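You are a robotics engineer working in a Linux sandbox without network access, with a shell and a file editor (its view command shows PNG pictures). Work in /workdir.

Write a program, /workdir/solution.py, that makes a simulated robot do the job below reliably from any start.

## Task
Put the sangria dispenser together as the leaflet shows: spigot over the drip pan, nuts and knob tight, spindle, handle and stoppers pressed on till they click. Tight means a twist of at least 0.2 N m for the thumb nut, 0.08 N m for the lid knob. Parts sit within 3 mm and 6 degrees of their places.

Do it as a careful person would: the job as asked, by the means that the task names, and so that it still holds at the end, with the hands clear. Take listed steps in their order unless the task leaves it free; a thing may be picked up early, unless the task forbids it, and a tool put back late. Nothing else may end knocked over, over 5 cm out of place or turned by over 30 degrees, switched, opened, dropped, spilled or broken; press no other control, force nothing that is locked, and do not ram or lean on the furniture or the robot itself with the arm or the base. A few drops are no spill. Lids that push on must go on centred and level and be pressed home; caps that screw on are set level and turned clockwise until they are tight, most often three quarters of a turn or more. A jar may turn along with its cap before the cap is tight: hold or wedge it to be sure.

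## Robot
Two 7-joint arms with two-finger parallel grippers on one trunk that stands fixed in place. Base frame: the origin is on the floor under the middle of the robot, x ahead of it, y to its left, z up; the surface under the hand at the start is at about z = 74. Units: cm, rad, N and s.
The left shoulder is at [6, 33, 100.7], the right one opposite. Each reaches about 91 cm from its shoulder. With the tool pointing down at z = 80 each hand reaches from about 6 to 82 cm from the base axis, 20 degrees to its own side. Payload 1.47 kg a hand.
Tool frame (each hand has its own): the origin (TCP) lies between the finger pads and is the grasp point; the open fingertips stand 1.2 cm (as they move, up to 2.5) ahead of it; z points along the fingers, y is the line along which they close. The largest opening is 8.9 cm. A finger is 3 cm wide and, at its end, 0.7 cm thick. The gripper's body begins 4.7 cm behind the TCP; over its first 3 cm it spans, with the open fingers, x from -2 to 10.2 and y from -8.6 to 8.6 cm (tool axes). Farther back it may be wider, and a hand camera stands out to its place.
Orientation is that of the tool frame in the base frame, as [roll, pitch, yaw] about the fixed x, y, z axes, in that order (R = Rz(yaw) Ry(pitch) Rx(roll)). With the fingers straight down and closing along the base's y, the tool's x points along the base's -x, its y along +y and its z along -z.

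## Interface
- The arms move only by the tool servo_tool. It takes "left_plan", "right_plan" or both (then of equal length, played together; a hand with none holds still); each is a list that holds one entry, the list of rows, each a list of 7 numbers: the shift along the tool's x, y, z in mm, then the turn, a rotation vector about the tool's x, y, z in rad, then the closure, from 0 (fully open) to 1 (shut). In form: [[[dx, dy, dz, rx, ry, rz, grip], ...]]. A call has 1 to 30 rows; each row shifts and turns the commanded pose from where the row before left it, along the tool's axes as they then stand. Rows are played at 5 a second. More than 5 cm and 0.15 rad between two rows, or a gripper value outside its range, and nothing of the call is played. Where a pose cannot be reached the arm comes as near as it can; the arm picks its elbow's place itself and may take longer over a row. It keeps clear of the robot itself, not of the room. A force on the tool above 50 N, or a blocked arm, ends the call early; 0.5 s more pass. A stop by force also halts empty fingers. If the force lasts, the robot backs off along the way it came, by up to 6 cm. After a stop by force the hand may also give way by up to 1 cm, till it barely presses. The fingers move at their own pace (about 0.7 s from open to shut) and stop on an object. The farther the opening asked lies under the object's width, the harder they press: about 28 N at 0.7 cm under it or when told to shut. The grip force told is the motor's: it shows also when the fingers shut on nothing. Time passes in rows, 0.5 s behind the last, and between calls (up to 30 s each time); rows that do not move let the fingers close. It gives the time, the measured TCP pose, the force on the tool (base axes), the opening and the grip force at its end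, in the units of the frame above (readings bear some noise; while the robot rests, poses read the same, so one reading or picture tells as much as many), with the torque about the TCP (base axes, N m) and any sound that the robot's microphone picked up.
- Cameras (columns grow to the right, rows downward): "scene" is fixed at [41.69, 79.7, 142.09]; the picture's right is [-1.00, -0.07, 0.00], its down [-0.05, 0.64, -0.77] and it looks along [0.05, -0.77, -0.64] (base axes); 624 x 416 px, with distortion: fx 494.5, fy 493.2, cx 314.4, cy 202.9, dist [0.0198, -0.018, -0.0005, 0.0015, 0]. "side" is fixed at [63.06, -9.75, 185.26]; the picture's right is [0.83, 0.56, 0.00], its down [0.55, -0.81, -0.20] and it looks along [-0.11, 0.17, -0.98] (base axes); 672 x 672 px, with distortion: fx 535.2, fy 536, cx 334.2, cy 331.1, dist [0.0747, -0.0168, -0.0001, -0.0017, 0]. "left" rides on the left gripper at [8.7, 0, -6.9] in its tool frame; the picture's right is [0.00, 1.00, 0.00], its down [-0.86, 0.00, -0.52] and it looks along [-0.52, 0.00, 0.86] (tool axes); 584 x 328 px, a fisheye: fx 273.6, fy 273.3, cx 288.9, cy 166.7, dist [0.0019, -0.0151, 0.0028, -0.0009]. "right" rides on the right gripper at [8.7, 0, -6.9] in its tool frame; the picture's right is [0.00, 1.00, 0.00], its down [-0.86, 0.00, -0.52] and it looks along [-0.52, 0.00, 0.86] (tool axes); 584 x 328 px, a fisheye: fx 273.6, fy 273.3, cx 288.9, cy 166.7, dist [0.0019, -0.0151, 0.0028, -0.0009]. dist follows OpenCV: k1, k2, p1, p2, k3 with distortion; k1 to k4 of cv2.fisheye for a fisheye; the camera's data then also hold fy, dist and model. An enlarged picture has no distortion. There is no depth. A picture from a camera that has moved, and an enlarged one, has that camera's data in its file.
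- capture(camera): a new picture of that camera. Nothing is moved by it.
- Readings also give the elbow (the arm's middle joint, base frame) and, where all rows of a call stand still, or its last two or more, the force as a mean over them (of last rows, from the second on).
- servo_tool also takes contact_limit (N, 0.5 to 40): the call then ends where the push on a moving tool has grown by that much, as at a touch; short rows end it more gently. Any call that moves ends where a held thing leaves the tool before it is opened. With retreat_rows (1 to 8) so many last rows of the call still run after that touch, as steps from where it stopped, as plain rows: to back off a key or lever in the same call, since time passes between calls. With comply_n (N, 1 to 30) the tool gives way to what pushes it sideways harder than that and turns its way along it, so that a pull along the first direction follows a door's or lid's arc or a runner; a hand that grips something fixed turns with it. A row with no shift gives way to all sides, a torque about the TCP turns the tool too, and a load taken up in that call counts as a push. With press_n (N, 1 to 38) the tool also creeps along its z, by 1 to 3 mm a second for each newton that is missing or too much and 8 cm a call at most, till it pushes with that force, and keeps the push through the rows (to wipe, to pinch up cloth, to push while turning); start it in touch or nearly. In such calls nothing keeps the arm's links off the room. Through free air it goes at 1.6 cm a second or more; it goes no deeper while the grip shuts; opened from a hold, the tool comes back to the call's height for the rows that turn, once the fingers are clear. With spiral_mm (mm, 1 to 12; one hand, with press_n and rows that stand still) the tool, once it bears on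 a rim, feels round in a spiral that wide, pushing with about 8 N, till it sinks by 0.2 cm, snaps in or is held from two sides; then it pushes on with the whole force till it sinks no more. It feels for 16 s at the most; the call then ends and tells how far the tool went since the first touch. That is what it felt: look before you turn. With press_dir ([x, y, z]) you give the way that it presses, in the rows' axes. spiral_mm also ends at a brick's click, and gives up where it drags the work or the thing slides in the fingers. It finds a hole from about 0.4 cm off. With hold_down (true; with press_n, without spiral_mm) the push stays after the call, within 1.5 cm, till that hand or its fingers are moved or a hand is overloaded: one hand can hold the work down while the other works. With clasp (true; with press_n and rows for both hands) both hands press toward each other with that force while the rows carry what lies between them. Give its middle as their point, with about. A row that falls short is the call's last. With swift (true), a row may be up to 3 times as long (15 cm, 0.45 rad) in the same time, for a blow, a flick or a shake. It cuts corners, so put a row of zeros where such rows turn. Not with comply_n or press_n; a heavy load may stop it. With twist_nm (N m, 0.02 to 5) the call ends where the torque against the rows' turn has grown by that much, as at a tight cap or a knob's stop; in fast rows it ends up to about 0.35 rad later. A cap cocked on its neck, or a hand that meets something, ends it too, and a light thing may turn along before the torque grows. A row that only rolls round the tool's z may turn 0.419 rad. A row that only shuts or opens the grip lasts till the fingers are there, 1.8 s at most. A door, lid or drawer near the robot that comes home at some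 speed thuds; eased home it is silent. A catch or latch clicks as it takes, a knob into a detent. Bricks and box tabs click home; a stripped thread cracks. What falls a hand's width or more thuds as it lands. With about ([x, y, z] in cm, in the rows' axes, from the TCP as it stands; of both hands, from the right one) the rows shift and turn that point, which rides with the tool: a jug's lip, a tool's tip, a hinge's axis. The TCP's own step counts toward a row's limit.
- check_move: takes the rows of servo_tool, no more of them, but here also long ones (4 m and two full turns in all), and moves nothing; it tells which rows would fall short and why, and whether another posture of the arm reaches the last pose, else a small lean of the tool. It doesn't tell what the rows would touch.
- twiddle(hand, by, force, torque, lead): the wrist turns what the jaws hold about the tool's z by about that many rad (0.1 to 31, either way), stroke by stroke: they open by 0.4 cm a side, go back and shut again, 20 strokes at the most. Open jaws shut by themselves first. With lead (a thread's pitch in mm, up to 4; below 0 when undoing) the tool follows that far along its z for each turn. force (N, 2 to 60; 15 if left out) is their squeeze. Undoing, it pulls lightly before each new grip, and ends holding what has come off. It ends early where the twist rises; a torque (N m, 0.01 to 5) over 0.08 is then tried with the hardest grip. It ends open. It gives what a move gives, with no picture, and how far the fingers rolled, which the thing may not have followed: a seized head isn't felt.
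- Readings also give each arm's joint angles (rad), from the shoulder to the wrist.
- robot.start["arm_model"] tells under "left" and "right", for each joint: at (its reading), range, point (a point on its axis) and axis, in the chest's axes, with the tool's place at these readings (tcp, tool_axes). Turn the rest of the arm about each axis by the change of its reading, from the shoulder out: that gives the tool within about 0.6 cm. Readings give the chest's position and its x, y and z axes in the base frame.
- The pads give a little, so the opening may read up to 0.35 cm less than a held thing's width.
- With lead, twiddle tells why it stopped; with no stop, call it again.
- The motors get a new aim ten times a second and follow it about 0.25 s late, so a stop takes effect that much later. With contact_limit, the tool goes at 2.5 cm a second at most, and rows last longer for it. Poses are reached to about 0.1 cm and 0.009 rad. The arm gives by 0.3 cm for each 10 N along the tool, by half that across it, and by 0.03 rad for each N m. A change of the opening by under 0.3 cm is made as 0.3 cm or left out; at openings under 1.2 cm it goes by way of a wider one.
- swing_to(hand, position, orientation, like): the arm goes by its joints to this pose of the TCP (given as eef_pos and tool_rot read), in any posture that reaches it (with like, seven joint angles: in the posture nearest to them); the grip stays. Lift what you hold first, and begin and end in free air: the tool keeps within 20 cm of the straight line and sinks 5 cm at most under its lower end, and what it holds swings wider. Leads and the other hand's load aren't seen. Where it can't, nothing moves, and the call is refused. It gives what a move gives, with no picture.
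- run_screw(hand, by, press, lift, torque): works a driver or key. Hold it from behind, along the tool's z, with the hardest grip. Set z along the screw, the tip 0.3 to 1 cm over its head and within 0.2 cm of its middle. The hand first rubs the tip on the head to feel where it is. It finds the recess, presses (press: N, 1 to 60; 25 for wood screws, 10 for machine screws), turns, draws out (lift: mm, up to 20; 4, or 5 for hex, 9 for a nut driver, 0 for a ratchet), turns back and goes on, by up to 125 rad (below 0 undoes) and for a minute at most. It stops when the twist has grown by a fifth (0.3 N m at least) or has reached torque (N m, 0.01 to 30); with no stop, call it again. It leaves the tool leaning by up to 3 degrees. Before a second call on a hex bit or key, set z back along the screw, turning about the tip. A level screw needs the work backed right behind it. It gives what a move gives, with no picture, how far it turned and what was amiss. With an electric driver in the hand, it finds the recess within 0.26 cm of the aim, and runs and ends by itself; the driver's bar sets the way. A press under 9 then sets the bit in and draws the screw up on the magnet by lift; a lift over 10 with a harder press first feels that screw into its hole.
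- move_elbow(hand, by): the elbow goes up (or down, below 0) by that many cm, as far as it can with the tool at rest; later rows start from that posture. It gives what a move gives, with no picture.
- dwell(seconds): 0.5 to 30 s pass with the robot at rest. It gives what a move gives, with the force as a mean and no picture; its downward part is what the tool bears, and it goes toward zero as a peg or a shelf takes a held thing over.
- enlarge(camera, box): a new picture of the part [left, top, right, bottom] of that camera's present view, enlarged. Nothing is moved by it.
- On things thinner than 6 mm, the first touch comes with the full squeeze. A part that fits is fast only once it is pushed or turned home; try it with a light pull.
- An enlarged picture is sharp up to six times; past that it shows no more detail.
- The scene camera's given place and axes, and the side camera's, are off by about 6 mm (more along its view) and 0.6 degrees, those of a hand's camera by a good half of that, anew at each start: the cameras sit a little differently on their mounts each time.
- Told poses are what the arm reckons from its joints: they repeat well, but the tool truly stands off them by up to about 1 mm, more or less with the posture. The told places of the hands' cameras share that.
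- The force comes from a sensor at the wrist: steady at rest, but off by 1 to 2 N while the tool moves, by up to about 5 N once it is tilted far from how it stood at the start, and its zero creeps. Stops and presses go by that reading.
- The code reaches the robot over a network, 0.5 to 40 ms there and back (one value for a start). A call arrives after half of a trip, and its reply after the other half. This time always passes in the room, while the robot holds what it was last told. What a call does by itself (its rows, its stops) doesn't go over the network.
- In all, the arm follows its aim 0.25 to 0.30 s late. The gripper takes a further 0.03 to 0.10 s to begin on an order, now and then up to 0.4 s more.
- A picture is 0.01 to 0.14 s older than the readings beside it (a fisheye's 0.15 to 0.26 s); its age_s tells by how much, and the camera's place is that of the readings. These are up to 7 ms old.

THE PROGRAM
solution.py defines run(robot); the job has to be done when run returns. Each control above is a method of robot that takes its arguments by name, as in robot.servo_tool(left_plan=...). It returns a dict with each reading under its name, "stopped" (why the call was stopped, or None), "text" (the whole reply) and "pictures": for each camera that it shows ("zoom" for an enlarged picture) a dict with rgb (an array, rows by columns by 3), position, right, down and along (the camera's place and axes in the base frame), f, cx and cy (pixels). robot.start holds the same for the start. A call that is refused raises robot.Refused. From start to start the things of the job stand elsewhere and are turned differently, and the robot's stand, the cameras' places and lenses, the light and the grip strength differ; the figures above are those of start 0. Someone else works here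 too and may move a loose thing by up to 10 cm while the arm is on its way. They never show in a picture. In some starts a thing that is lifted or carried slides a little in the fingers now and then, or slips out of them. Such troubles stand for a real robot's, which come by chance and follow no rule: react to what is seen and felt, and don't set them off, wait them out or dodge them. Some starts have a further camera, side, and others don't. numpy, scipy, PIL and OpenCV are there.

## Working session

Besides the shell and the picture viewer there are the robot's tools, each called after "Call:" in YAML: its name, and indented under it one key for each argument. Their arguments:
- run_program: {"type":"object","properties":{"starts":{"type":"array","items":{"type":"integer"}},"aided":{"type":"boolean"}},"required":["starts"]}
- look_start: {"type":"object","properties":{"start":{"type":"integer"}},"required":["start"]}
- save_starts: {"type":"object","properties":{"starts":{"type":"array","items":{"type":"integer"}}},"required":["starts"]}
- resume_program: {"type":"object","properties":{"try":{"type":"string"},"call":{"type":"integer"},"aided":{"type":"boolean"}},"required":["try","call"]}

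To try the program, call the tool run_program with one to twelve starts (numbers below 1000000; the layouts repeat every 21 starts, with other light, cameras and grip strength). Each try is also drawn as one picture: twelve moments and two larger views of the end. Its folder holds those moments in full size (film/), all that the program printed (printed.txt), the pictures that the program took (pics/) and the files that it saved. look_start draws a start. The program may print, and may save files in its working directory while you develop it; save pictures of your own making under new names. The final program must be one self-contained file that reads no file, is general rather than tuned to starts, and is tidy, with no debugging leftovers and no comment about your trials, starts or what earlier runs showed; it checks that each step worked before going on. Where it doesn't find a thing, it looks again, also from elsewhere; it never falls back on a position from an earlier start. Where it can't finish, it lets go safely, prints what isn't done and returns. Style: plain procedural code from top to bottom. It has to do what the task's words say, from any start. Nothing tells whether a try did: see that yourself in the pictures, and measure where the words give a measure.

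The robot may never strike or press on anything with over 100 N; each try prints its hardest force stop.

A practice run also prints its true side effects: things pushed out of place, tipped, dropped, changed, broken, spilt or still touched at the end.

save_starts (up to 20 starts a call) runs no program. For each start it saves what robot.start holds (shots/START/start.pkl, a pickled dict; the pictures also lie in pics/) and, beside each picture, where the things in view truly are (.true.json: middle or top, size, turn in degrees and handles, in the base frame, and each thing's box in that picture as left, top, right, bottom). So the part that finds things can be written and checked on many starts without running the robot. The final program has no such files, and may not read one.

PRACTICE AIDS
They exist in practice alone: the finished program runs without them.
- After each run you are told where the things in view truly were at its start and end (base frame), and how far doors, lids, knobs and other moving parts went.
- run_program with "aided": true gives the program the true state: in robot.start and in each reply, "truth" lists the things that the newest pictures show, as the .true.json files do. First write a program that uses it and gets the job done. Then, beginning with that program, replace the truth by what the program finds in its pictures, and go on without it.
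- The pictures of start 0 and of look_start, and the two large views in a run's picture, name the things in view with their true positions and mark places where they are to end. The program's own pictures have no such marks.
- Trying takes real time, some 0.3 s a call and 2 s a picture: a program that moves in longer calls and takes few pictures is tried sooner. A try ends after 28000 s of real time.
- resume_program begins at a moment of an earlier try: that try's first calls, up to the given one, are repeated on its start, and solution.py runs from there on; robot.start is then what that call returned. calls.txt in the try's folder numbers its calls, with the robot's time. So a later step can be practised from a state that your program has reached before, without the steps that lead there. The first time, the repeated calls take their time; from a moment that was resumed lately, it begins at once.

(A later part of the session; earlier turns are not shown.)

View /workdir/tmp/a.png

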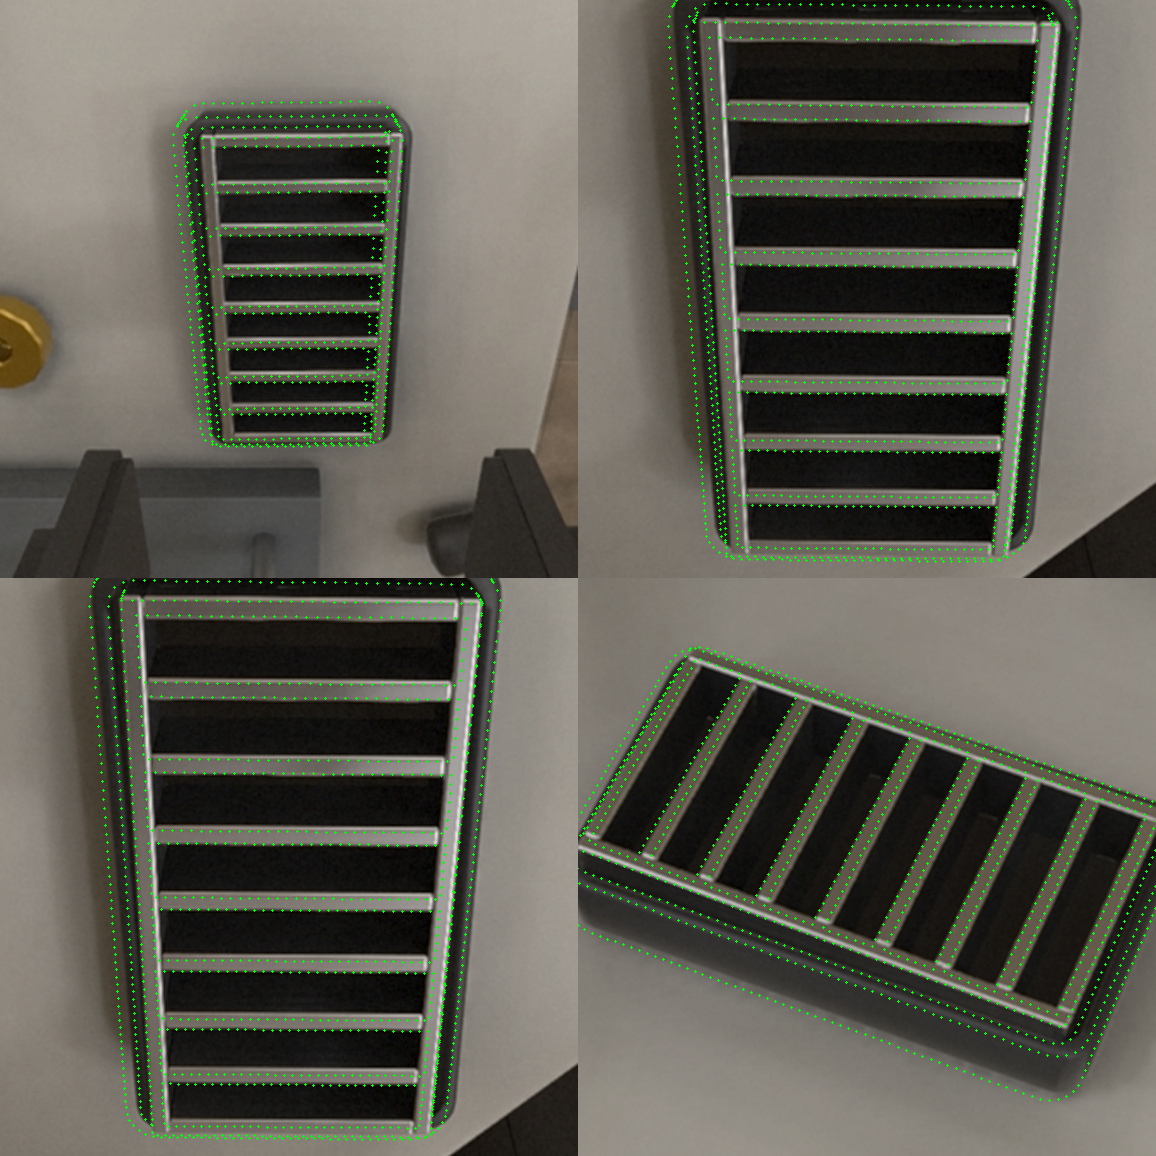

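```bash
cd /workdir; wc -l src/*.py; cat tmp/q4.py
```

```text
    87 src/a_head.py
    71 src/b_kin.py
   159 src/c_parts.py
   318 src/d_vision.py
    87 src/e_hand.py
   255 src/f_move.py
   161 src/g_survey.py
   256 src/h_plan.py
   425 src/i_skills.py
   186 src/y_steps.py
   133 src/z_run.py
  2138 total
exec(open('dev/mock.py').read())
import re
def vec(s): return np.array([float(x) for x in s.replace(',',' ').split()])
run='runs/024_start38';restore(run+'/end.pkl',38);sh=shots(run)
pan,grate=named('pan')[0],named('grate')[0];pan['on']=None;ims=[]
for c,xy in ((92,(42.79,-14.31)),(148,(41.58,-18.31)),(214,(41.62,-18.30)),(244,(41.9,-18.3))):
    k=max(k for k in sh if k<=c);v=loadv(*sh[k])
    f=search('pan',[v],[],table_area(np.array(xy),2));pan['pose']=f[0][1];grate['pose']=pan['pose']@frame((0,0,0.4));grate['on']=pan
    p,q=fit([pan,grate],[v],[],[.3,.3,0,0,0,.05]);move_part(pan,p);g,q2=fit([grate],[v],[pan],[.2,.2,0,0,0,.03]);print(k,q,q2,(inverse(p)@g)[:3,3]);grate['pose']=g
    m=project(v,extent(pan)[0][None])[0].astype(int);h=170;m=np.clip(m,h,583-h)
    ims.append(overlay(v,[pan,grate],1.7,[m[0]-h,m[1]-h,m[0]+h,m[1]+h]))
sheet(ims,2)
```

```bash
cd /workdir; cat src/a_head.py src/c_parts.py
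```

```text
"""Assembles the sangria dispenser in the order of its leaflet.

Lengths are in cm and poses are 4 x 4 matrices in the base frame. The parts are found by fitting
their edges to the hand cameras' pictures, and every move is planned against a model of the table.
"""
import cv2
import numpy as np
from scipy import ndimage
from scipy.sparse.csgraph import dijkstra
from scipy.spatial.distance import cdist
from scipy.spatial.transform import Rotation

HANDS = ("left", "right")
TABLE = 74.0
UP = np.array([0.0, 0.0, 1.0])
OPEN = 8.87
STRETCHED = 0.5  # the elbow joint, where the arm is all but straight

state = {}


class Trouble(Exception):
    """Something did not go as planned."""


# ---------------------------------------------------------------- poses

def unit(v):
    return v / np.maximum(np.linalg.norm(v, axis=-1, keepdims=True), 1e-9)


def frame(position=(0, 0, 0), turn=(0, 0, 0)):
    """The pose at a position, turned by a rotation vector."""
    pose = np.eye(4)
    pose[:3, :3] = cv2.Rodrigues(np.array(turn, float))[0]
    pose[:3, 3] = position
    return pose


def spin(angle):
    return frame(turn=(0, 0, angle))


def shifted(pose, by):
    pose = np.array(pose)
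    pose[..., :3, 3] += by
    return pose


def backed(tools, by):
    return tools @ frame((0, 0, -by))


def inverse(pose):
    return np.linalg.inv(pose)


def apply(pose, points):
    return np.asarray(points, float) @ np.swapaxes(pose[..., :3, :3], -1, -2) + (
        pose[..., None, :3, 3] if np.ndim(points) > 1 else pose[..., :3, 3])


def rotvec(pose):
    return Rotation.from_matrix(pose[..., :3, :3]).as_rotvec()


def wrap(angle):
    return (angle + np.pi) % (2 * np.pi) - np.pi


def yaw_of(pose):
    return np.arctan2(pose[1, 0] - pose[0, 1], pose[0, 0] + pose[1, 1])


def incline(pose):
    """The angle between a pose's z axis and the vertical."""
    return np.arccos(np.clip(pose[2, 2], -1, 1))


def level(pose):
    """The same pose, set exactly upright."""
    return shifted(spin(yaw_of(pose)), pose[:3, 3])


def pointing(heading, lean):
    """A tool that points down, its camera toward the heading, the fingers leaning that way."""
    return spin(heading) @ frame(turn=(0, -lean, 0)) @ np.diag([1.0, -1.0, -1.0, 1.0])


# ---------------------------------------------------------------- the parts' shapes

def disc(low, high, radius, hole=0.0, x=0.0, y=0.0, flare=0.0):
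    """An upright cylinder, with a hole along its axis or widening upward by flare."""
    return [x, y, low, high, radius, radius, radius, hole, flare]


def slab(low, high, half_x, half_y, corner=0.0, hole=0.0, x=0.0, y=0.0):
    return [x, y, low, high, half_x, half_y, corner, hole, 0.0]


def lying(length, height, slope=0.0):
    """The rest of a part on its side: its origin at a height, its axis rising by slope."""
    return frame((-length / 2, 0, height), (0, np.pi / 2 - slope, 0))


def inverted(height):
    return frame((0, 0, height), (0, np.pi, 0))


STANDING = np.eye(4)
CORNERS = [(6.6, 6.6), (6.6, -6.6), (-6.6, 6.6), (-6.6, -6.6)]
STAND_X = -3.75
SPIGOT_X = 10.5
FLAT = dict(base=1.8, shelf=1.4, lid=1.8)  # the heights of the tops on which a dropped part may stay
TUBE_RESTS = [STANDING, lying(12.2, 2.2), lying(12.2, 2.17, 0.16)]
STOPPER_RESTS = [STANDING, lying(1.88, 1.56, 0.49), lying(1.88, 2.2), inverted(1.88)]

# Each kind has its origin at the middle of its underside. solids are opaque and show their edges,
# marks only show their top edges, and bulk is only kept clear of. fold is its symmetry about z
# (0: round), and rests are the ways it may lie on the table, the usual one first.
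KINDS = {
    "table": dict(solids=[], marks=[slab(-0.2, 0, 32.3, 41.4)], colour="pale", fold=2, sway=0.15),
    "leaflet": dict(solids=[slab(-0.3, 0, 14.85, 21, x=14.85)], bulk=[slab(-12, 0, 15.5, 21.3, x=14.3)],
                    marks=[slab(0, 0, 4.3, 4, x=x, y=y) for x in (4.9, 13.5, 22.1) for y in (-16, -8, 0, 8, 16)],
                    colour=None, fold=1, sway=0.04, rests=[frame((0, 0, 0.75), (0, -1.178, 0))]),
    "base": dict(solids=[slab(0, 1.8, 12.25, 8.5)] + [disc(1.8, 14.2, 0.4, x=STAND_X + x, y=y) for x, y in CORNERS],
                 marks=[slab(0, 1.8, 2.9, 5.12, x=8.05)], colour="grey", fold=1),
    "shelf": dict(solids=[slab(0, 1.4, 8.5, 8.5, hole=5.6)],
                  marks=[disc(0, 1.4, 0.47, x=x, y=y) for x, y in CORNERS], colour="wood", fold=4),
    "lid": dict(solids=[disc(0, 0.8, 5.5), disc(0.8, 1.8, 6.33), disc(1.8, 2.95, 0.4)], colour="wood", fold=0),
    "basket": dict(solids=[disc(0, 12.2, 2.2, 1.9)], colour="red", fold=0, rests=TUBE_RESTS),
    "leg": dict(solids=[disc(0, 9.5, 1.3, 0.52)], colour="wood", fold=0,
                rests=[STANDING, lying(9.5, 1.3), lying(9.5, 1.28, 0.2)]),
    "blue stopper": dict(solids=[disc(0, 0.8, 1.77), disc(0.8, 1.88, 2.2)], colour="blue", fold=0, rests=STOPPER_RESTS),
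    "red stopper": dict(solids=[disc(0, 0.8, 1.77), disc(0.8, 1.88, 2.2)], colour="red", fold=0, rests=STOPPER_RESTS),
    "ice tube": dict(solids=[disc(0, 12.2, 2.2, 1.9)], colour="steel", fold=0, rests=TUBE_RESTS),
    "pan": dict(solids=[slab(0, 1.6, 2.8, 5.0, 0.6)], marks=[slab(0, 1.6, 2.55, 4.75, 0.35)], colour="black", fold=2),
    "nut": dict(solids=[disc(0, 0.42, 0.8, 0.41), disc(0.42, 1.34, 1.38, 0.44)], colour="brass", fold=0,
                rests=[STANDING, lying(1.34, 1.38), inverted(1.34)]),
    "knob": dict(solids=[disc(0, 1.85, 1.07), disc(1.85, 2.85, 1.58)], colour="black", fold=0,
                 rests=[STANDING, lying(2.85, 1.03, 0.27), inverted(2.85)]),
    "grate": dict(solids=[slab(0, 1.6, 2.4, 4.6)],
                  marks=[slab(0, 1.6, 2.2, 0.46, y=1.125 * (i - 3.5)) for i in range(8)], colour="steel", fold=2),
    "handle": dict(solids=[disc(0, 1.03, 0.88), disc(1.03, 3.65, 0.9, flare=0.16)], colour="black", fold=0,
                   rests=[lying(3.65, 0.88, 0.05), STANDING, inverted(3.65)]),
    "jar": dict(solids=[disc(2.4, 4.4, 1.4, 0.92, x=SPIGOT_X)],
                marks=[disc(0, 16, 6.2), disc(0, 16, 5.7), disc(0, 0.8, 6.2), slab(0, 3.4, 1.2, 0.8, x=8.0)]
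                + [disc(0, 2.05, r, y=y) for r in (2.3, 2.55) for y in (-2.75, 2.75)],
                bulk=[disc(0.8, 16, 6.2, 5.7), disc(0, 2.05, 5.5), slab(2.2, 4.6, 1.5, 1.0, x=7.6),
                      disc(0.8, 2.4, 0.7, x=SPIGOT_X)], colour=None, fold=1),
    "spindle": dict(solids=[disc(0, 1.8, 0.8), disc(1.8, 2.63, 1.2), disc(2.63, 3.6, 0.24)], colour="steel", fold=0,
                    rests=[lying(3.6, 0.72, 0.25), STANDING]),
}


def outline(shape, radius=None):
    """The corners of a shape's section, counterclockwise; with radius, those of its hole."""
    x, y, _, _, half_x, half_y, corner = shape[:7]
    if radius:
        half_x = half_y = corner = radius
    angle = (np.linspace(0, 1, 13) + np.arange(4)[:, None]) * np.pi / 2
    middles = np.array([[1, 1], [-1, 1], [-1, -1], [1, -1]]) * [half_x - corner, half_y - corner] + [x, y]
    return (middles[:, None] + corner * np.stack([np.cos(angle), np.sin(angle)], -1)).reshape(-1, 2)


def at_height(points, z):
    return np.column_stack([points, np.full(len(points), z)])


def along(corners, spacing):
    """Evenly spaced points on a line through corners, and its direction at each."""
    steps = np.diff(corners, axis=0)
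    run = np.r_[0, np.cumsum(np.linalg.norm(steps, axis=1))]
    count = max(2, int(run[-1] / spacing))
    marks = (np.arange(count) + 0.5) / count * run[-1]
    index = np.searchsorted(run, marks) - 1
    return corners[index] + unit(steps[index]) * (marks - run[index])[:, None], unit(steps[index])


def rims(shape):
    """The lower and the upper outline of a solid."""
    return at_height(outline(shape), shape[2]), at_height(outline(shape, shape[8] and shape[4] + shape[8]), shape[3])


def edges(kind, eye, spacing):
    """Points on the edges that a part may show to an eye, and their directions, in its own frame."""
    loops = [rims(shape)[1] for shape in KINDS[kind].get("marks", [])]
    lines = []
    for shape in KINDS[kind]["solids"]:
        low, high = rims(shape)
        loops += [low, high] + ([at_height(outline(shape, shape[7]), shape[3])] if shape[7] else [])
        bearing = np.angle((low[:, :2] - eye[:2]) @ [1, 1j] / ((shape[:2] - eye[:2]) @ [1, 1j] + 1e-9))
        if np.ptp(bearing) < 2.5:
            lines += [np.array([low[i], high[i]]) for i in (bearing.argmin(), bearing.argmax())]
    pieces = [along(line, spacing) for line in lines + [np.vstack([loop, loop[:1]]) for loop in loops]]
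    return np.vstack([p[0] for p in pieces]), np.vstack([p[1] for p in pieces])


def rests_of(kind):
    return KINDS[kind].get("rests", [STANDING])


def length_of(kind):
    return KINDS[kind]["solids"][-1][3]


def new_part(kind, pose):
    return dict(kind=kind, pose=pose, on=None, at=np.eye(4), lost=False, judged=False)


def solids_of(parts, keys=("solids", "bulk")):
    """The shapes of some parts, each with the pose that it stands in."""
    return [(part["pose"], shape) for part in parts for key in keys for shape in KINDS[part["kind"]].get(key, [])]


def extent(part):
    """The middle of a part and the radius of a ball around it."""
    shapes = solids_of([part]) or solids_of([part], ["marks"])
    points = apply(part["pose"], np.vstack([rim for _, shape in shapes for rim in rims(shape)]))
    middle = (points.min(0) + points.max(0)) / 2
    return middle, np.linalg.norm(points - middle, axis=1).max()


def distance(points, solids, within=5.0):
    """How far each point is from the nearest solid (below 0: inside it), up to within."""
    flat = np.reshape(points, (-1, 3))
    nearest = np.full(len(flat), within)
    bounds = flat.min(0, initial=1e9), flat.max(0, initial=-1e9)
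    for pose, (x, y, low, high, half_x, half_y, corner, hole, flare) in solids:
        middle = pose[:3] @ [x, y, (low + high) / 2, 1]
        size = np.abs(pose[:3, :3]) @ [half_x, half_y, (high - low) / 2] + within
        if (middle + size < bounds[0]).any() or (middle - size > bounds[1]).any():
            continue
        local = (flat - middle) @ pose[:3, :3]
        near = np.flatnonzero((np.abs(local) < np.array([half_x, half_y, (high - low) / 2]) + within).all(1))
        u, v, w = local[near].T
        a, b = np.abs(u) - half_x + corner, np.abs(v) - half_y + corner
        side = np.hypot(np.maximum(a, 0), np.maximum(b, 0)) + np.minimum(np.maximum(a, b), 0) - corner
        if flare:
            side -= flare * np.clip(0.5 + w / (high - low), 0, 1)
        w = np.abs(w) - (high - low) / 2
        if hole:
            side = np.maximum(side, hole - np.hypot(u, v))
        gap = np.hypot(np.maximum(side, 0), np.maximum(w, 0)) + np.minimum(np.maximum(side, w), 0)
        nearest[near] = np.minimum(nearest[near], gap)
    return nearest.reshape(np.shape(points)[:-1])
```

```bash
cd /workdir; cat src/d_vision.py src/e_hand.py
```

```text
# ---------------------------------------------------------------- fitting parts to pictures

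def make_view(hand, picture):
    axes = Rotation.from_matrix(np.array([picture[k] for k in ("right", "down", "along")]).T).as_matrix()
    told = frame(picture["position"])
    told[:3, :3] = axes
    rgb = cv2.GaussianBlur(np.asarray(picture["rgb"], np.float32), (0, 0), 0.8)
    return dict(hand=hand, told=told, rgb=rgb, log=np.log(rgb + 25), f=picture["f"],
                centre=np.array([picture["cx"], picture["cy"]]), blinds=[])


def camera(view):
    mount = state[view["hand"]]["mount"]
    return view["told"] @ frame(mount[:3], mount[3:])


def project(view, points):
    local = apply(inverse(camera(view)), points)
    return local[..., :2] / np.maximum(local[..., 2:], 1e-3) * view["f"] + view["centre"]


def sample(image, pixels):
    pixels = np.asarray(pixels, np.float32)
    return cv2.remap(image, pixels[..., 0], pixels[..., 1], cv2.INTER_LINEAR, borderMode=cv2.BORDER_REPLICATE)


def in_picture(view, pixels, border=4):
    return ((pixels > border) & (pixels < np.array(view["rgb"].shape[1::-1]) - 1 - border)).all(-1)


def in_sight(points, eye, solids):
    """Which points no solid hides from the eye."""
    far = np.linalg.norm(eye - points, axis=1)[:, None]
    steps = np.clip(np.hstack([0 * far + np.linspace(0.35, 5, 32) ** 2, far - np.arange(8, 15, 0.6)]), 0.12, far - 1)
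    rays = points[:, None] + unit(eye - points)[:, None] * steps[..., None]
    return distance(rays, solids, 0.1).min(1) > -0.015


def shown_edges(parts, view, others):
    """The edge points of some parts that a view can show, and their directions."""
    eye = camera(view)[:3, 3]
    points, ways = [], []
    for part in parts:
        spacing = 5 * np.linalg.norm(eye - part["pose"][:3, 3]) / view["f"]
        own = edges(part["kind"], apply(inverse(part["pose"]), eye), spacing)
        points.append(apply(part["pose"], own[0]))
        ways.append(own[1] @ part["pose"][:3, :3].T)
    points, ways = np.vstack(points), np.vstack(ways)
    seen = in_picture(view, project(view, points))
    seen[seen] = in_sight(points[seen], eye, solids_of(parts + others, ["solids"]) + view["blinds"])
    return points[seen], ways[seen]


def edge_normals(view, points, ways):
    """Where edge points lie in a view, and the directions across their edges."""
    pixels = project(view, points)
    return pixels, unit(project(view, points + 0.01 * ways) - pixels)[:, ::-1] * [-1, 1]


def edge_profiles(view, pixels, normals, reach):
    """Searches across each edge point: the strength of the edges met, by half pixels, and their exact places."""
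    steps = np.arange(-2 * reach - 3, 2 * reach + 4) / 2
    line = pixels[:, None] + steps[:, None] * normals[:, None]
    shade = sum(sample(view["log"], line + k * normals[:, None, ::-1] * [-1, 1]) for k in (-2, 0, 2)) / 3
    slope = np.linalg.norm(shade[:, 4:] - shade[:, :-4], axis=2) / 2
    before, here, after = slope[:, :-2], slope[:, 1:-1], slope[:, 2:]
    strength = ((here >= before) & (here > after)) * here ** 2 / (here ** 2 + 0.02 ** 2)
    place = steps[3:-3] + 0.25 * np.clip((before - after) / np.minimum(before - 2 * here + after, -1e-6), -1, 1)
    return strength * in_picture(view, line[:, 3:-3], 2), place


def edge_slopes(view, points, normals, pivot):
    """How many pixels edge points move across their edges with a shift and a turn in the pivot's axes."""
    eye = camera(view)
    local = apply(inverse(eye), points)
    pull = np.column_stack([normals, -(normals * local[:, :2]).sum(1) / local[:, 2]]) * view["f"] / local[:, 2:]
    pull = pull @ eye[:3, :3].T @ pivot[:3, :3]
    return np.hstack([pull, np.cross(apply(inverse(pivot), points), pull)])


def fit(parts, views, others, spread, pivot=None):
    """Moves some parts as one till their edges meet those in the views.

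    Gives the first one's pose and the share of the edges that do. spread tells how far the parts may be off,
    as a shift and a turn in the pivot's axes.
    """
    pose = parts[0]["pose"]
    pivot = frame(extent(parts[0])[0]) if pivot is None else pivot
    spread = np.asarray(spread) + 1e-6
    total = np.zeros(6)
    random = np.random.default_rng(0)
    for number, scatter in enumerate((1.5, 0.7, 0.3, 0.1, 0, 0, 0)):
        if number % 2 == 0:
            anew = [new_part(part["kind"], pose @ inverse(parts[0]["pose"]) @ part["pose"]) for part in parts]
            visible = [(view, *shown_edges(anew, view, others)) for view in views]
            if sum(len(entry[1]) for entry in visible) >= 15:
                moved, shown = anew, [entry for entry in visible if len(entry[1])]
            elif number == 0:
                return pose, 0.0
        since = pose @ inverse(moved[0]["pose"])
        placed = [(view, apply(since, points), ways @ since[:3, :3].T) for view, points, ways in shown]
        placed = [(view, points, *edge_normals(view, points, ways)) for view, points, ways in placed]
        slopes = np.vstack([edge_slopes(view, points, normals, pivot) for view, points, _, normals in placed])
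        trials = random.uniform(-scatter, scatter, (1200 if scatter else 1, 6)) * spread
        trials[0] = 0
        moves = trials @ slopes.T
        reach = int(np.clip(np.percentile(np.abs(moves[:50]), 99), 3, 70))
        profiles = [edge_profiles(view, pixels, normals, reach) for view, _, pixels, normals in placed]
        strength, place = (np.vstack([profile[i] for profile in profiles]) for i in (0, 1))
        rows = np.arange(len(strength))
        if scatter:
            blur = max(2.0, reach / 5)
            merit = ndimage.gaussian_filter1d(ndimage.maximum_filter1d(strength, int(blur) * 2 + 1), blur / 2)
            merit = merit[rows, np.clip(np.rint(2 * (moves + reach)).astype(int), 0, 4 * reach)].mean(1)
            step = trials[np.argmax(merit - 0.005 * (((total + trials) / spread) ** 2).sum(1))]
        else:
            best = np.argmax(strength * np.exp(-0.5 * (place / 2.5) ** 2), axis=1)
            weight, miss, step = strength[rows, best], place[rows, best], np.zeros(6)
            for _ in range(6):
                trust = weight / (1 + ((miss - slopes @ step) / 1.5) ** 2) ** 2
                step = np.linalg.solve(slopes.T @ (slopes * trust[:, None]) + np.diag(4 / spread ** 2),
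                                       slopes.T @ (trust * miss) - 4 * total / spread ** 2)
        total += step
        pose = pivot @ frame(step[:3], step[3:]) @ inverse(pivot) @ pose
        pivot = pivot @ frame(step[:3])
    return pose, float(np.mean(weight * np.exp(-0.5 * ((miss - slopes @ step) / 1.2) ** 2)))


def calibrate(hand, base, views):
    """Fits the mount of a hand's camera so that its views of the base agree. Gives how far each is off."""
    prior = np.diag(np.array([1, 1, 0.1, 0.001, 0.001, 1, 0.4, 0.4, 0.5, 0.007, 0.007, 0.007]) ** -2.0)
    for spread in ([0.5, 0.5, 0.5, 0.004, 0.004, 0.015], [0.2, 0.2, 0.2, 0.005, 0.005, 0.008]):
        pivot, blocks = frame(base["pose"][:3, 3]), []
        for view in views:
            pose, quality = fit([base], [view], [], spread)
            points, ways = shown_edges([base], view, [])
            if quality > 0.45 and len(points) > 150:
                pixels, normals = edge_normals(view, points, ways)
                fitted = project(view, apply(pose @ inverse(base["pose"]), points))
                block = np.column_stack([edge_slopes(view, points, normals, pivot),
                                         -edge_slopes(view, points, normals, camera(view)),
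                                         ((fitted - pixels) * normals).sum(1)])
                blocks.append(block * np.linalg.norm((view["told"] - pivot)[:3, 3]) / view["f"] / len(points) ** 0.5)
        if len(blocks) < 2:
            return np.ones(1)
        total = np.r_[0, 0, base["pose"][2, 3] - TABLE, rotvec(base["pose"] @ inverse(level(base["pose"]))), state[hand]["mount"]]
        misses = np.zeros(len(blocks))
        for _ in range(4):
            rows = np.vstack([block / np.hypot(0.02, miss / 3) for block, miss in zip(blocks, misses)])
            step = np.linalg.solve(rows[:, :12].T @ rows[:, :12] + prior, rows[:, :12].T @ rows[:, 12] - prior @ total)
            misses = np.array([np.linalg.norm(block @ np.r_[step, -1]) for block in blocks])
        base["pose"] = pivot @ frame(step[:3], step[3:6]) @ inverse(pivot) @ base["pose"]
        state[hand]["mount"] = (total + step)[6:]
    return misses


# ---------------------------------------------------------------- finding parts on the table

def silhouette(view, solids):
    """Which pixels of a view some solids cover."""
    mask = np.zeros(view["rgb"].shape[:2], np.uint8)
    for pose, shape in solids:
        points = apply(pose, np.vstack(rims(shape)))
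        points = np.linspace(points, np.roll(points, 1, 0), 8).reshape(-1, 3)
        points = points[apply(inverse(camera(view)), points)[:, 2] > 2]
        if len(points) > 2:
            corners = np.clip(project(view, points), -30000, 30000).astype(np.int32)
            cv2.fillConvexPoly(mask, cv2.convexHull(corners), 1)
    return mask


def ramp(value, low, high):
    return np.clip((value - low) / (high - low), 0, 1)


def colour_map(view, colour):
    """How well each pixel has a colour, judged against the table's own in that view."""
    top = silhouette(view, solids_of(state["table"], ["marks"])) > silhouette(view, view["blinds"])
    pixels, darker = (view["rgb"][top][::7], 50) if top.sum() > 1000 else (view["rgb"].reshape(-1, 3)[::7], 85)
    white = np.median(pixels[pixels.sum(1) >= np.percentile(pixels.sum(1), darker)], axis=0)
    red, green, blue = np.moveaxis(np.log((view["rgb"] + 6) / (white + 6)), -1, 0)
    warm, yellow, light = red - green, green - blue, (red + green + blue) / 3
    plain = ramp(np.hypot(warm, yellow), 0.4, 0.2)
    return np.float32({
        "wood": lambda: ramp(warm, 0.2, 0.35) * ramp(yellow - 0.3 * warm, -0.05, 0.1) * ramp(yellow - warm, 0.5, 0.25),
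        "brass": lambda: np.maximum(ramp(yellow - np.maximum(warm, 0), 0.1, 0.35), 0.8 * ramp(light, 0.1, 0.3)),
        "red": lambda: ramp(warm, 0.3, 0.5) * ramp(yellow - 0.3 * warm, 0.05, -0.1),
        "blue": lambda: ramp(blue - red, 0.4, 0.7),
        "black": lambda: plain * ramp(light, -0.55, -0.9),
        "grey": lambda: plain * ramp(light, -0.25, -0.45),
        "steel": lambda: plain,
        "pale": lambda: 2 * ramp(np.hypot(warm, yellow), 0.2, 0.1) * ramp(light, -0.6, -0.35) - 0.6,
    }[colour]())


def plan_view(views, height, grid, colour):
    """The views' mean edge directions and colour on a level plane, where no known part hides it."""
    coarse = grid.shape[1::-1]
    if grid[1, 0, 0] - grid[0, 0, 0] > 0.2:
        grid = cv2.resize(grid, None, fx=2, fy=2)
    total = np.zeros((*grid.shape[:2], 3), np.float32)
    count = np.zeros(grid.shape[:2], np.float32)
    for view in views:
        pixels = project(view, np.dstack([grid, np.full(grid.shape[:2], TABLE + height)]))
        free = in_picture(view, pixels) * (1 - sample(view["known"], pixels))
        shade = sample(view["log"], pixels)
        dx, dy = cv2.Sobel(shade, -1, 0, 1) / 8, cv2.Sobel(shade, -1, 1, 0) / 8
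        xx, yy, xy = (cv2.transform(product, np.ones((1, 3))) for product in (dx * dx, dy * dy, dx * dy))
        energy = xx + yy + 0.03 ** 2
        tint = sample(view["tint"], pixels) if colour else 0 * xx
        total += np.dstack([(xx - yy) / energy, 2 * xy / energy, tint]) * free[..., None]
        count += free
    return cv2.resize(total / (count[..., None] + 0.2), coarse, interpolation=cv2.INTER_AREA)


def candidates(kind, rest, views, area, count):
    """The likeliest places of a part that rests in a given way, best first, within an area (x0, x1, y0, y1)."""
    shape = KINDS[kind]
    points, ways = edges(kind, apply(inverse(rest), [0, 0.01, 1000]), 0.1)
    points, ways = apply(rest, points), ways @ rest[:3, :3].T
    solids = solids_of([new_part(kind, rest)], ["solids"])
    keep = in_sight(points, np.array([0, 0, 1000]), solids) & (np.abs(ways[:, 2]) < 0.95)
    keep &= (points[:, 2] > 0.5) | (points[:, 2].max() < 0.5)
    points, ways = points[keep], ways[keep]
    size = np.hypot(points[:, 0], points[:, 1]).max()
    pitch = 0.15 if size < 8 else 0.3 if size < 40 else 0.6
    half = int(size / pitch) + 6
    grid = np.dstack(np.meshgrid(np.arange(area[0] - size, area[1] + size, pitch),
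                                 np.arange(area[2] - size, area[3] + size, pitch), indexing="ij"))
    for view in views:
        view["tint"] = shape["colour"] and colour_map(view, shape["colour"])
    layer = np.rint(points[:, 2] / 1.5)
    layers = [k for k in np.unique(layer) if np.mean(layer == k) > 0.025]
    maps = {k: plan_view(views, np.median(points[layer == k, 2]), grid, shape["colour"]) for k in layers}
    main = max(layers, key=lambda k: np.sum(layer == k))
    cells = np.dstack(np.meshgrid(*[np.arange(-half, half + 1) * pitch] * 2, indexing="ij"))
    cells = np.dstack([cells, np.full(cells.shape[:2], np.median(points[layer == main, 2]) - 0.15)])
    inside = np.float32(distance(cells, solids or solids_of([new_part(kind, rest)], ["marks"])) < 0)
    span = 2 * np.pi / (shape["fold"] or 1) if shape["fold"] or abs(rest[2, 2]) < 0.9 else 1e-3
    yaws = np.arange(0, shape.get("sway", span / 2), min(0.2, 3.5 * pitch / size))
    yaws = np.r_[yaws, -yaws[1:]]
    scores = []
    for yaw in yaws:
        cell = np.rint(apply(spin(yaw), points)[:, :2] / pitch).astype(int) + half
        twice = 2 * (np.arctan2(ways[:, 1], ways[:, 0]) + yaw)
        score = 0
        for k in layers:
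            for channel, value in enumerate((-np.cos(twice), -np.sin(twice))):
                kernel = np.zeros_like(inside)
                np.add.at(kernel, tuple(cell[layer == k].T), value[layer == k] / len(points))
                score = score + cv2.filter2D(maps[k][..., channel], -1, kernel, borderType=cv2.BORDER_CONSTANT)
        if shape["colour"]:
            kernel = cv2.warpAffine(inside, cv2.getRotationMatrix2D((half, half), np.degrees(yaw), 1), inside.shape)
            score = np.maximum(score, 0) * cv2.filter2D(maps[main][..., 2], -1, kernel / kernel.sum())
        scores.append(score)
    scores = np.array(scores) * ((grid >= area[0::2]) & (grid <= area[1::2])).all(2)
    found = []
    while len(found) < count and scores.max() > 0.05:
        k, i, j = np.unravel_index(scores.argmax(), scores.shape)
        found.append((scores[k, i, j], frame((*grid[i, j], TABLE), (0, 0, yaws[k])) @ rest))
        near, alike = int(1.2 / pitch), np.abs(wrap((yaws - yaws[k]) * 2 * np.pi / span)) < 0.7
        scores[alike, max(i - near, 0):i + near, max(j - near, 0):j + near] = 0
    return found


def paint_known(views, parts, tops):
    """Marks in each view what the fingers and the known parts cover, and the table's edge.

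    Where the tops of flat parts are to be searched, only their edges are marked.
    """
    flat = [part for part in parts if tops and part["kind"] in FLAT]
    solids = solids_of(without(parts, flat), ["solids"]) + [solid for solid in solids_of(flat) if solid[1][4] < 1]
    solids += [(part["pose"], disc(0, 2, 5.5)) for part in parts if part["kind"] == "jar"]
    for view in views:
        edge = cv2.morphologyEx(silhouette(view, solids_of(state["table"], ["marks"])), cv2.MORPH_GRADIENT, np.ones((7, 7)))
        for pixel in project(view, shown_edges(flat, view, [])[0]) if flat else []:
            cv2.circle(edge, np.rint(pixel).astype(int).tolist(), 2, 1, -1)
        view["known"] = np.float32(cv2.dilate(silhouette(view, solids + view["blinds"]) | edge, np.ones((5, 5))))


def can_rest(part, others):
    """Whether a part would rest on the table or on other parts, and not stand inside one."""
    core = np.vstack([apply(pose, (np.vstack(rims(shape))[::4] + [shape[0], shape[1], (shape[2] + shape[3]) / 2]) / 2)
                      for pose, shape in solids_of([part])])
    filled = [(pose, shape if shape[7] > extent(part)[1] else [*shape[:7], 0, 0]) for pose, shape in solids_of(others)]
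    skin = part_points([part])
    low = skin[skin[:, 2] < skin[:, 2].min() + 0.3]
    return distance(core, filled).min() >= 0 and (low[:, 2].min() < TABLE + 0.5 or distance(low - 0.3 * UP, filled).min() < 0.3)


def loose_spread(part, reach):
    """How a part that lies on the table may be off: in x and y, and in its yaw unless it is round."""
    is_round = KINDS[part["kind"]]["fold"] == 0 and abs(part["pose"][2, 2]) > 0.9
    return np.array([reach, reach, 0, 0, 0, 0 if is_round else 0.8 * reach / extent(part)[1]])


def search(kind, views, others, area, rests=None, close=False):
    """The best matches of a kind of part in some views, best first, as (merit, pose, share of edges seen)."""
    rests = rests or rests_of(kind)[:1]
    paint_known(views, others, len(rests) > 1)
    likely = [candidates(kind, rest, views, area, 10 if abs(rest[2, 2]) < 0.3 else 5) for rest in rests]
    likely = sorted(((score, new_part(kind, pose)) for some in likely for score, pose in some), key=lambda one: -one[0])
    found = []
    for score, part in likely:
        if len(rests) > 1 and not can_rest(part, others):
            continue
        if found and score < 0.5 * top:
            break
        top, quality = max(score, top if found else 0), 0.0
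        for reach in (0.4, 0.7) if close else (0.4,):
            pose, better = fit([part], views, others, loose_spread(part, reach))
            if better > quality:
                part["pose"], quality = pose, better
        if kind == "table" or can_rest(part, others):
            found.append((np.sqrt(score * quality), part["pose"], quality))
    return sorted(found, key=lambda match: -match[0])


# ---------------------------------------------------------------- the robot's shape

CAMERA = frame((8.72, 0, -6.91), (0, -0.543, 0)) @ spin(np.pi / 2)


def tip(width):
    """How far the fingertips stand ahead of the TCP at an opening."""
    return np.sqrt(5.5 ** 2 - (width / 2 - 0.9) ** 2) - 3.0


def finger_solids(tool, width):
    end = tip(width)
    return [(tool, shape) for side in (-1, 1) for shape in (
        slab(end - 3.9, end + 0.05, 1.6, 0.4, y=side * (width / 2 + 0.42)),
        slab(end - 7, end - 0.8, 1.1, 0.8, y=side * (width / 2 + 0.85)),
        slab(end - 9, end - 3.8, 1.2, 2.0, y=side * (width / 2 + 2.2)))]


def finger_balls(width):
    """Balls (x, y, z, radius) that fill the fingers, in the tool's frame."""
    y, z = width / 2, tip(width)
    one = [(x, y + 0.35, z - 0.35, 0.35) for x in (-1.15, -0.4, 0.4, 1.15)]
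    one += [(x, y + out, z, 0) for x in (-1.5, 1.5) for out in (0, 0.7)]
    one += [(x, y + 0.65, z - back, 0.65) for x in (-0.85, 0.85) for back in (1.4, 2.4, 3.4)]
    return np.vstack([one, np.multiply(one, [1, -1, 1, 1])])


def body_balls(width):
    """Balls that fill the knuckles, the gripper's body and its camera."""
    y, z = width / 2, tip(width)
    one = [(x, y + 0.8, z - 4.4, 0.7) for x in (-0.7, 0.7)]
    one += list(np.linspace((0, y + 1.3, z - 4.7, 0.75), (0, 4.6 + 0.35 * width, -4.3 - 0.029 * width ** 2, 1.0), 4))
    one += [(x, side, -5.4, 0.8) for x in (-1.3, 2.1) for side in (1.5, 4.2)]
    one += [(0.4, 3.2, -7.6, 2.5), (0, 1.8, -11, 3.5), (-4.7, 0.9, -8.8, 1.1)]
    middle = [(0.4, 0, -7.2, 2.6), (0, 0, -15, 4.3), (0, 0, -19.5, 4.8), (0, 0, -24.7, 5.5), (-4, 0, -10.8, 2.2),
              (9.4, 0, -8.1, 2.5), (6.5, 0, -10.2, 1.6), (4.2, 0, -11.8, 1.6)]
    return np.vstack([one, np.multiply(one, [1, -1, 1, 1]), middle])


def placed_balls(poses, balls):
    centres = apply(poses, balls[:, :3])
    return np.concatenate([centres, np.broadcast_to(balls[:, 3:], (*centres.shape[:-1], 1))], -1)


def arm_balls(hand, joints):
    """Balls around the forearm and the elbow, in the base frame, wide enough for the elbow's own sway."""
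    arm = state[hand]
    back = unit(arm["axes"][4] * ((arm["points"][3] - arm["points"][4]) @ arm["axes"][4]))
    balls = [(*(arm["points"][4] + length * back), 6.5 + length / 12) for length in (0, 7, 14, 21, 28)]
    return placed_balls(links(hand, joints)[0][..., 3, :, :], np.array(balls + [(*arm["points"][3], 10)]))


def shoulder_balls(hand, joints):
    """Balls around an arm's column and upper arm."""
    shoulder, elbow = state[hand]["points"][0], arm_balls(hand, joints)[-1, :3]
    return at_height(np.vstack([np.linspace(shoulder - 20 * UP, shoulder, 3), np.linspace(shoulder, elbow, 4)]), 11)


def part_points(parts):
    """Points all over some parts, in the base frame."""
    points = []
    for pose, shape in solids_of(parts):
        low, high = rims(shape)
        for share in np.linspace(0, 1, 2 + int((shape[3] - shape[2]) / 2.5)):
            loop = low + share * (high - low)
            points.append(apply(pose, along(np.vstack([loop, loop[:1]]), min(2, shape[4] + 0.3))[0]))
    return np.vstack(points)


def lowest(parts):
    return part_points(parts)[:, 2].min()


def gap(balls, solids, within=3.0):
    """For each set of balls, how far it keeps from the solids, up to within."""
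    if not balls.size:
        return np.zeros(balls.shape[:-2])
    reach = within + balls[..., 3].max()
    return np.minimum((distance(balls[..., :3], solids, reach) - balls[..., 3]).min(-1), within)


def gap_between(balls, others):
    """For each set of balls, how far it keeps from other balls."""
    apart = cdist(balls[..., :3].reshape(-1, 3), others[:, :3]) - others[:, 3]
    return (apart.min(1).reshape(balls.shape[:-1]) - balls[..., 3]).min(-1)
```

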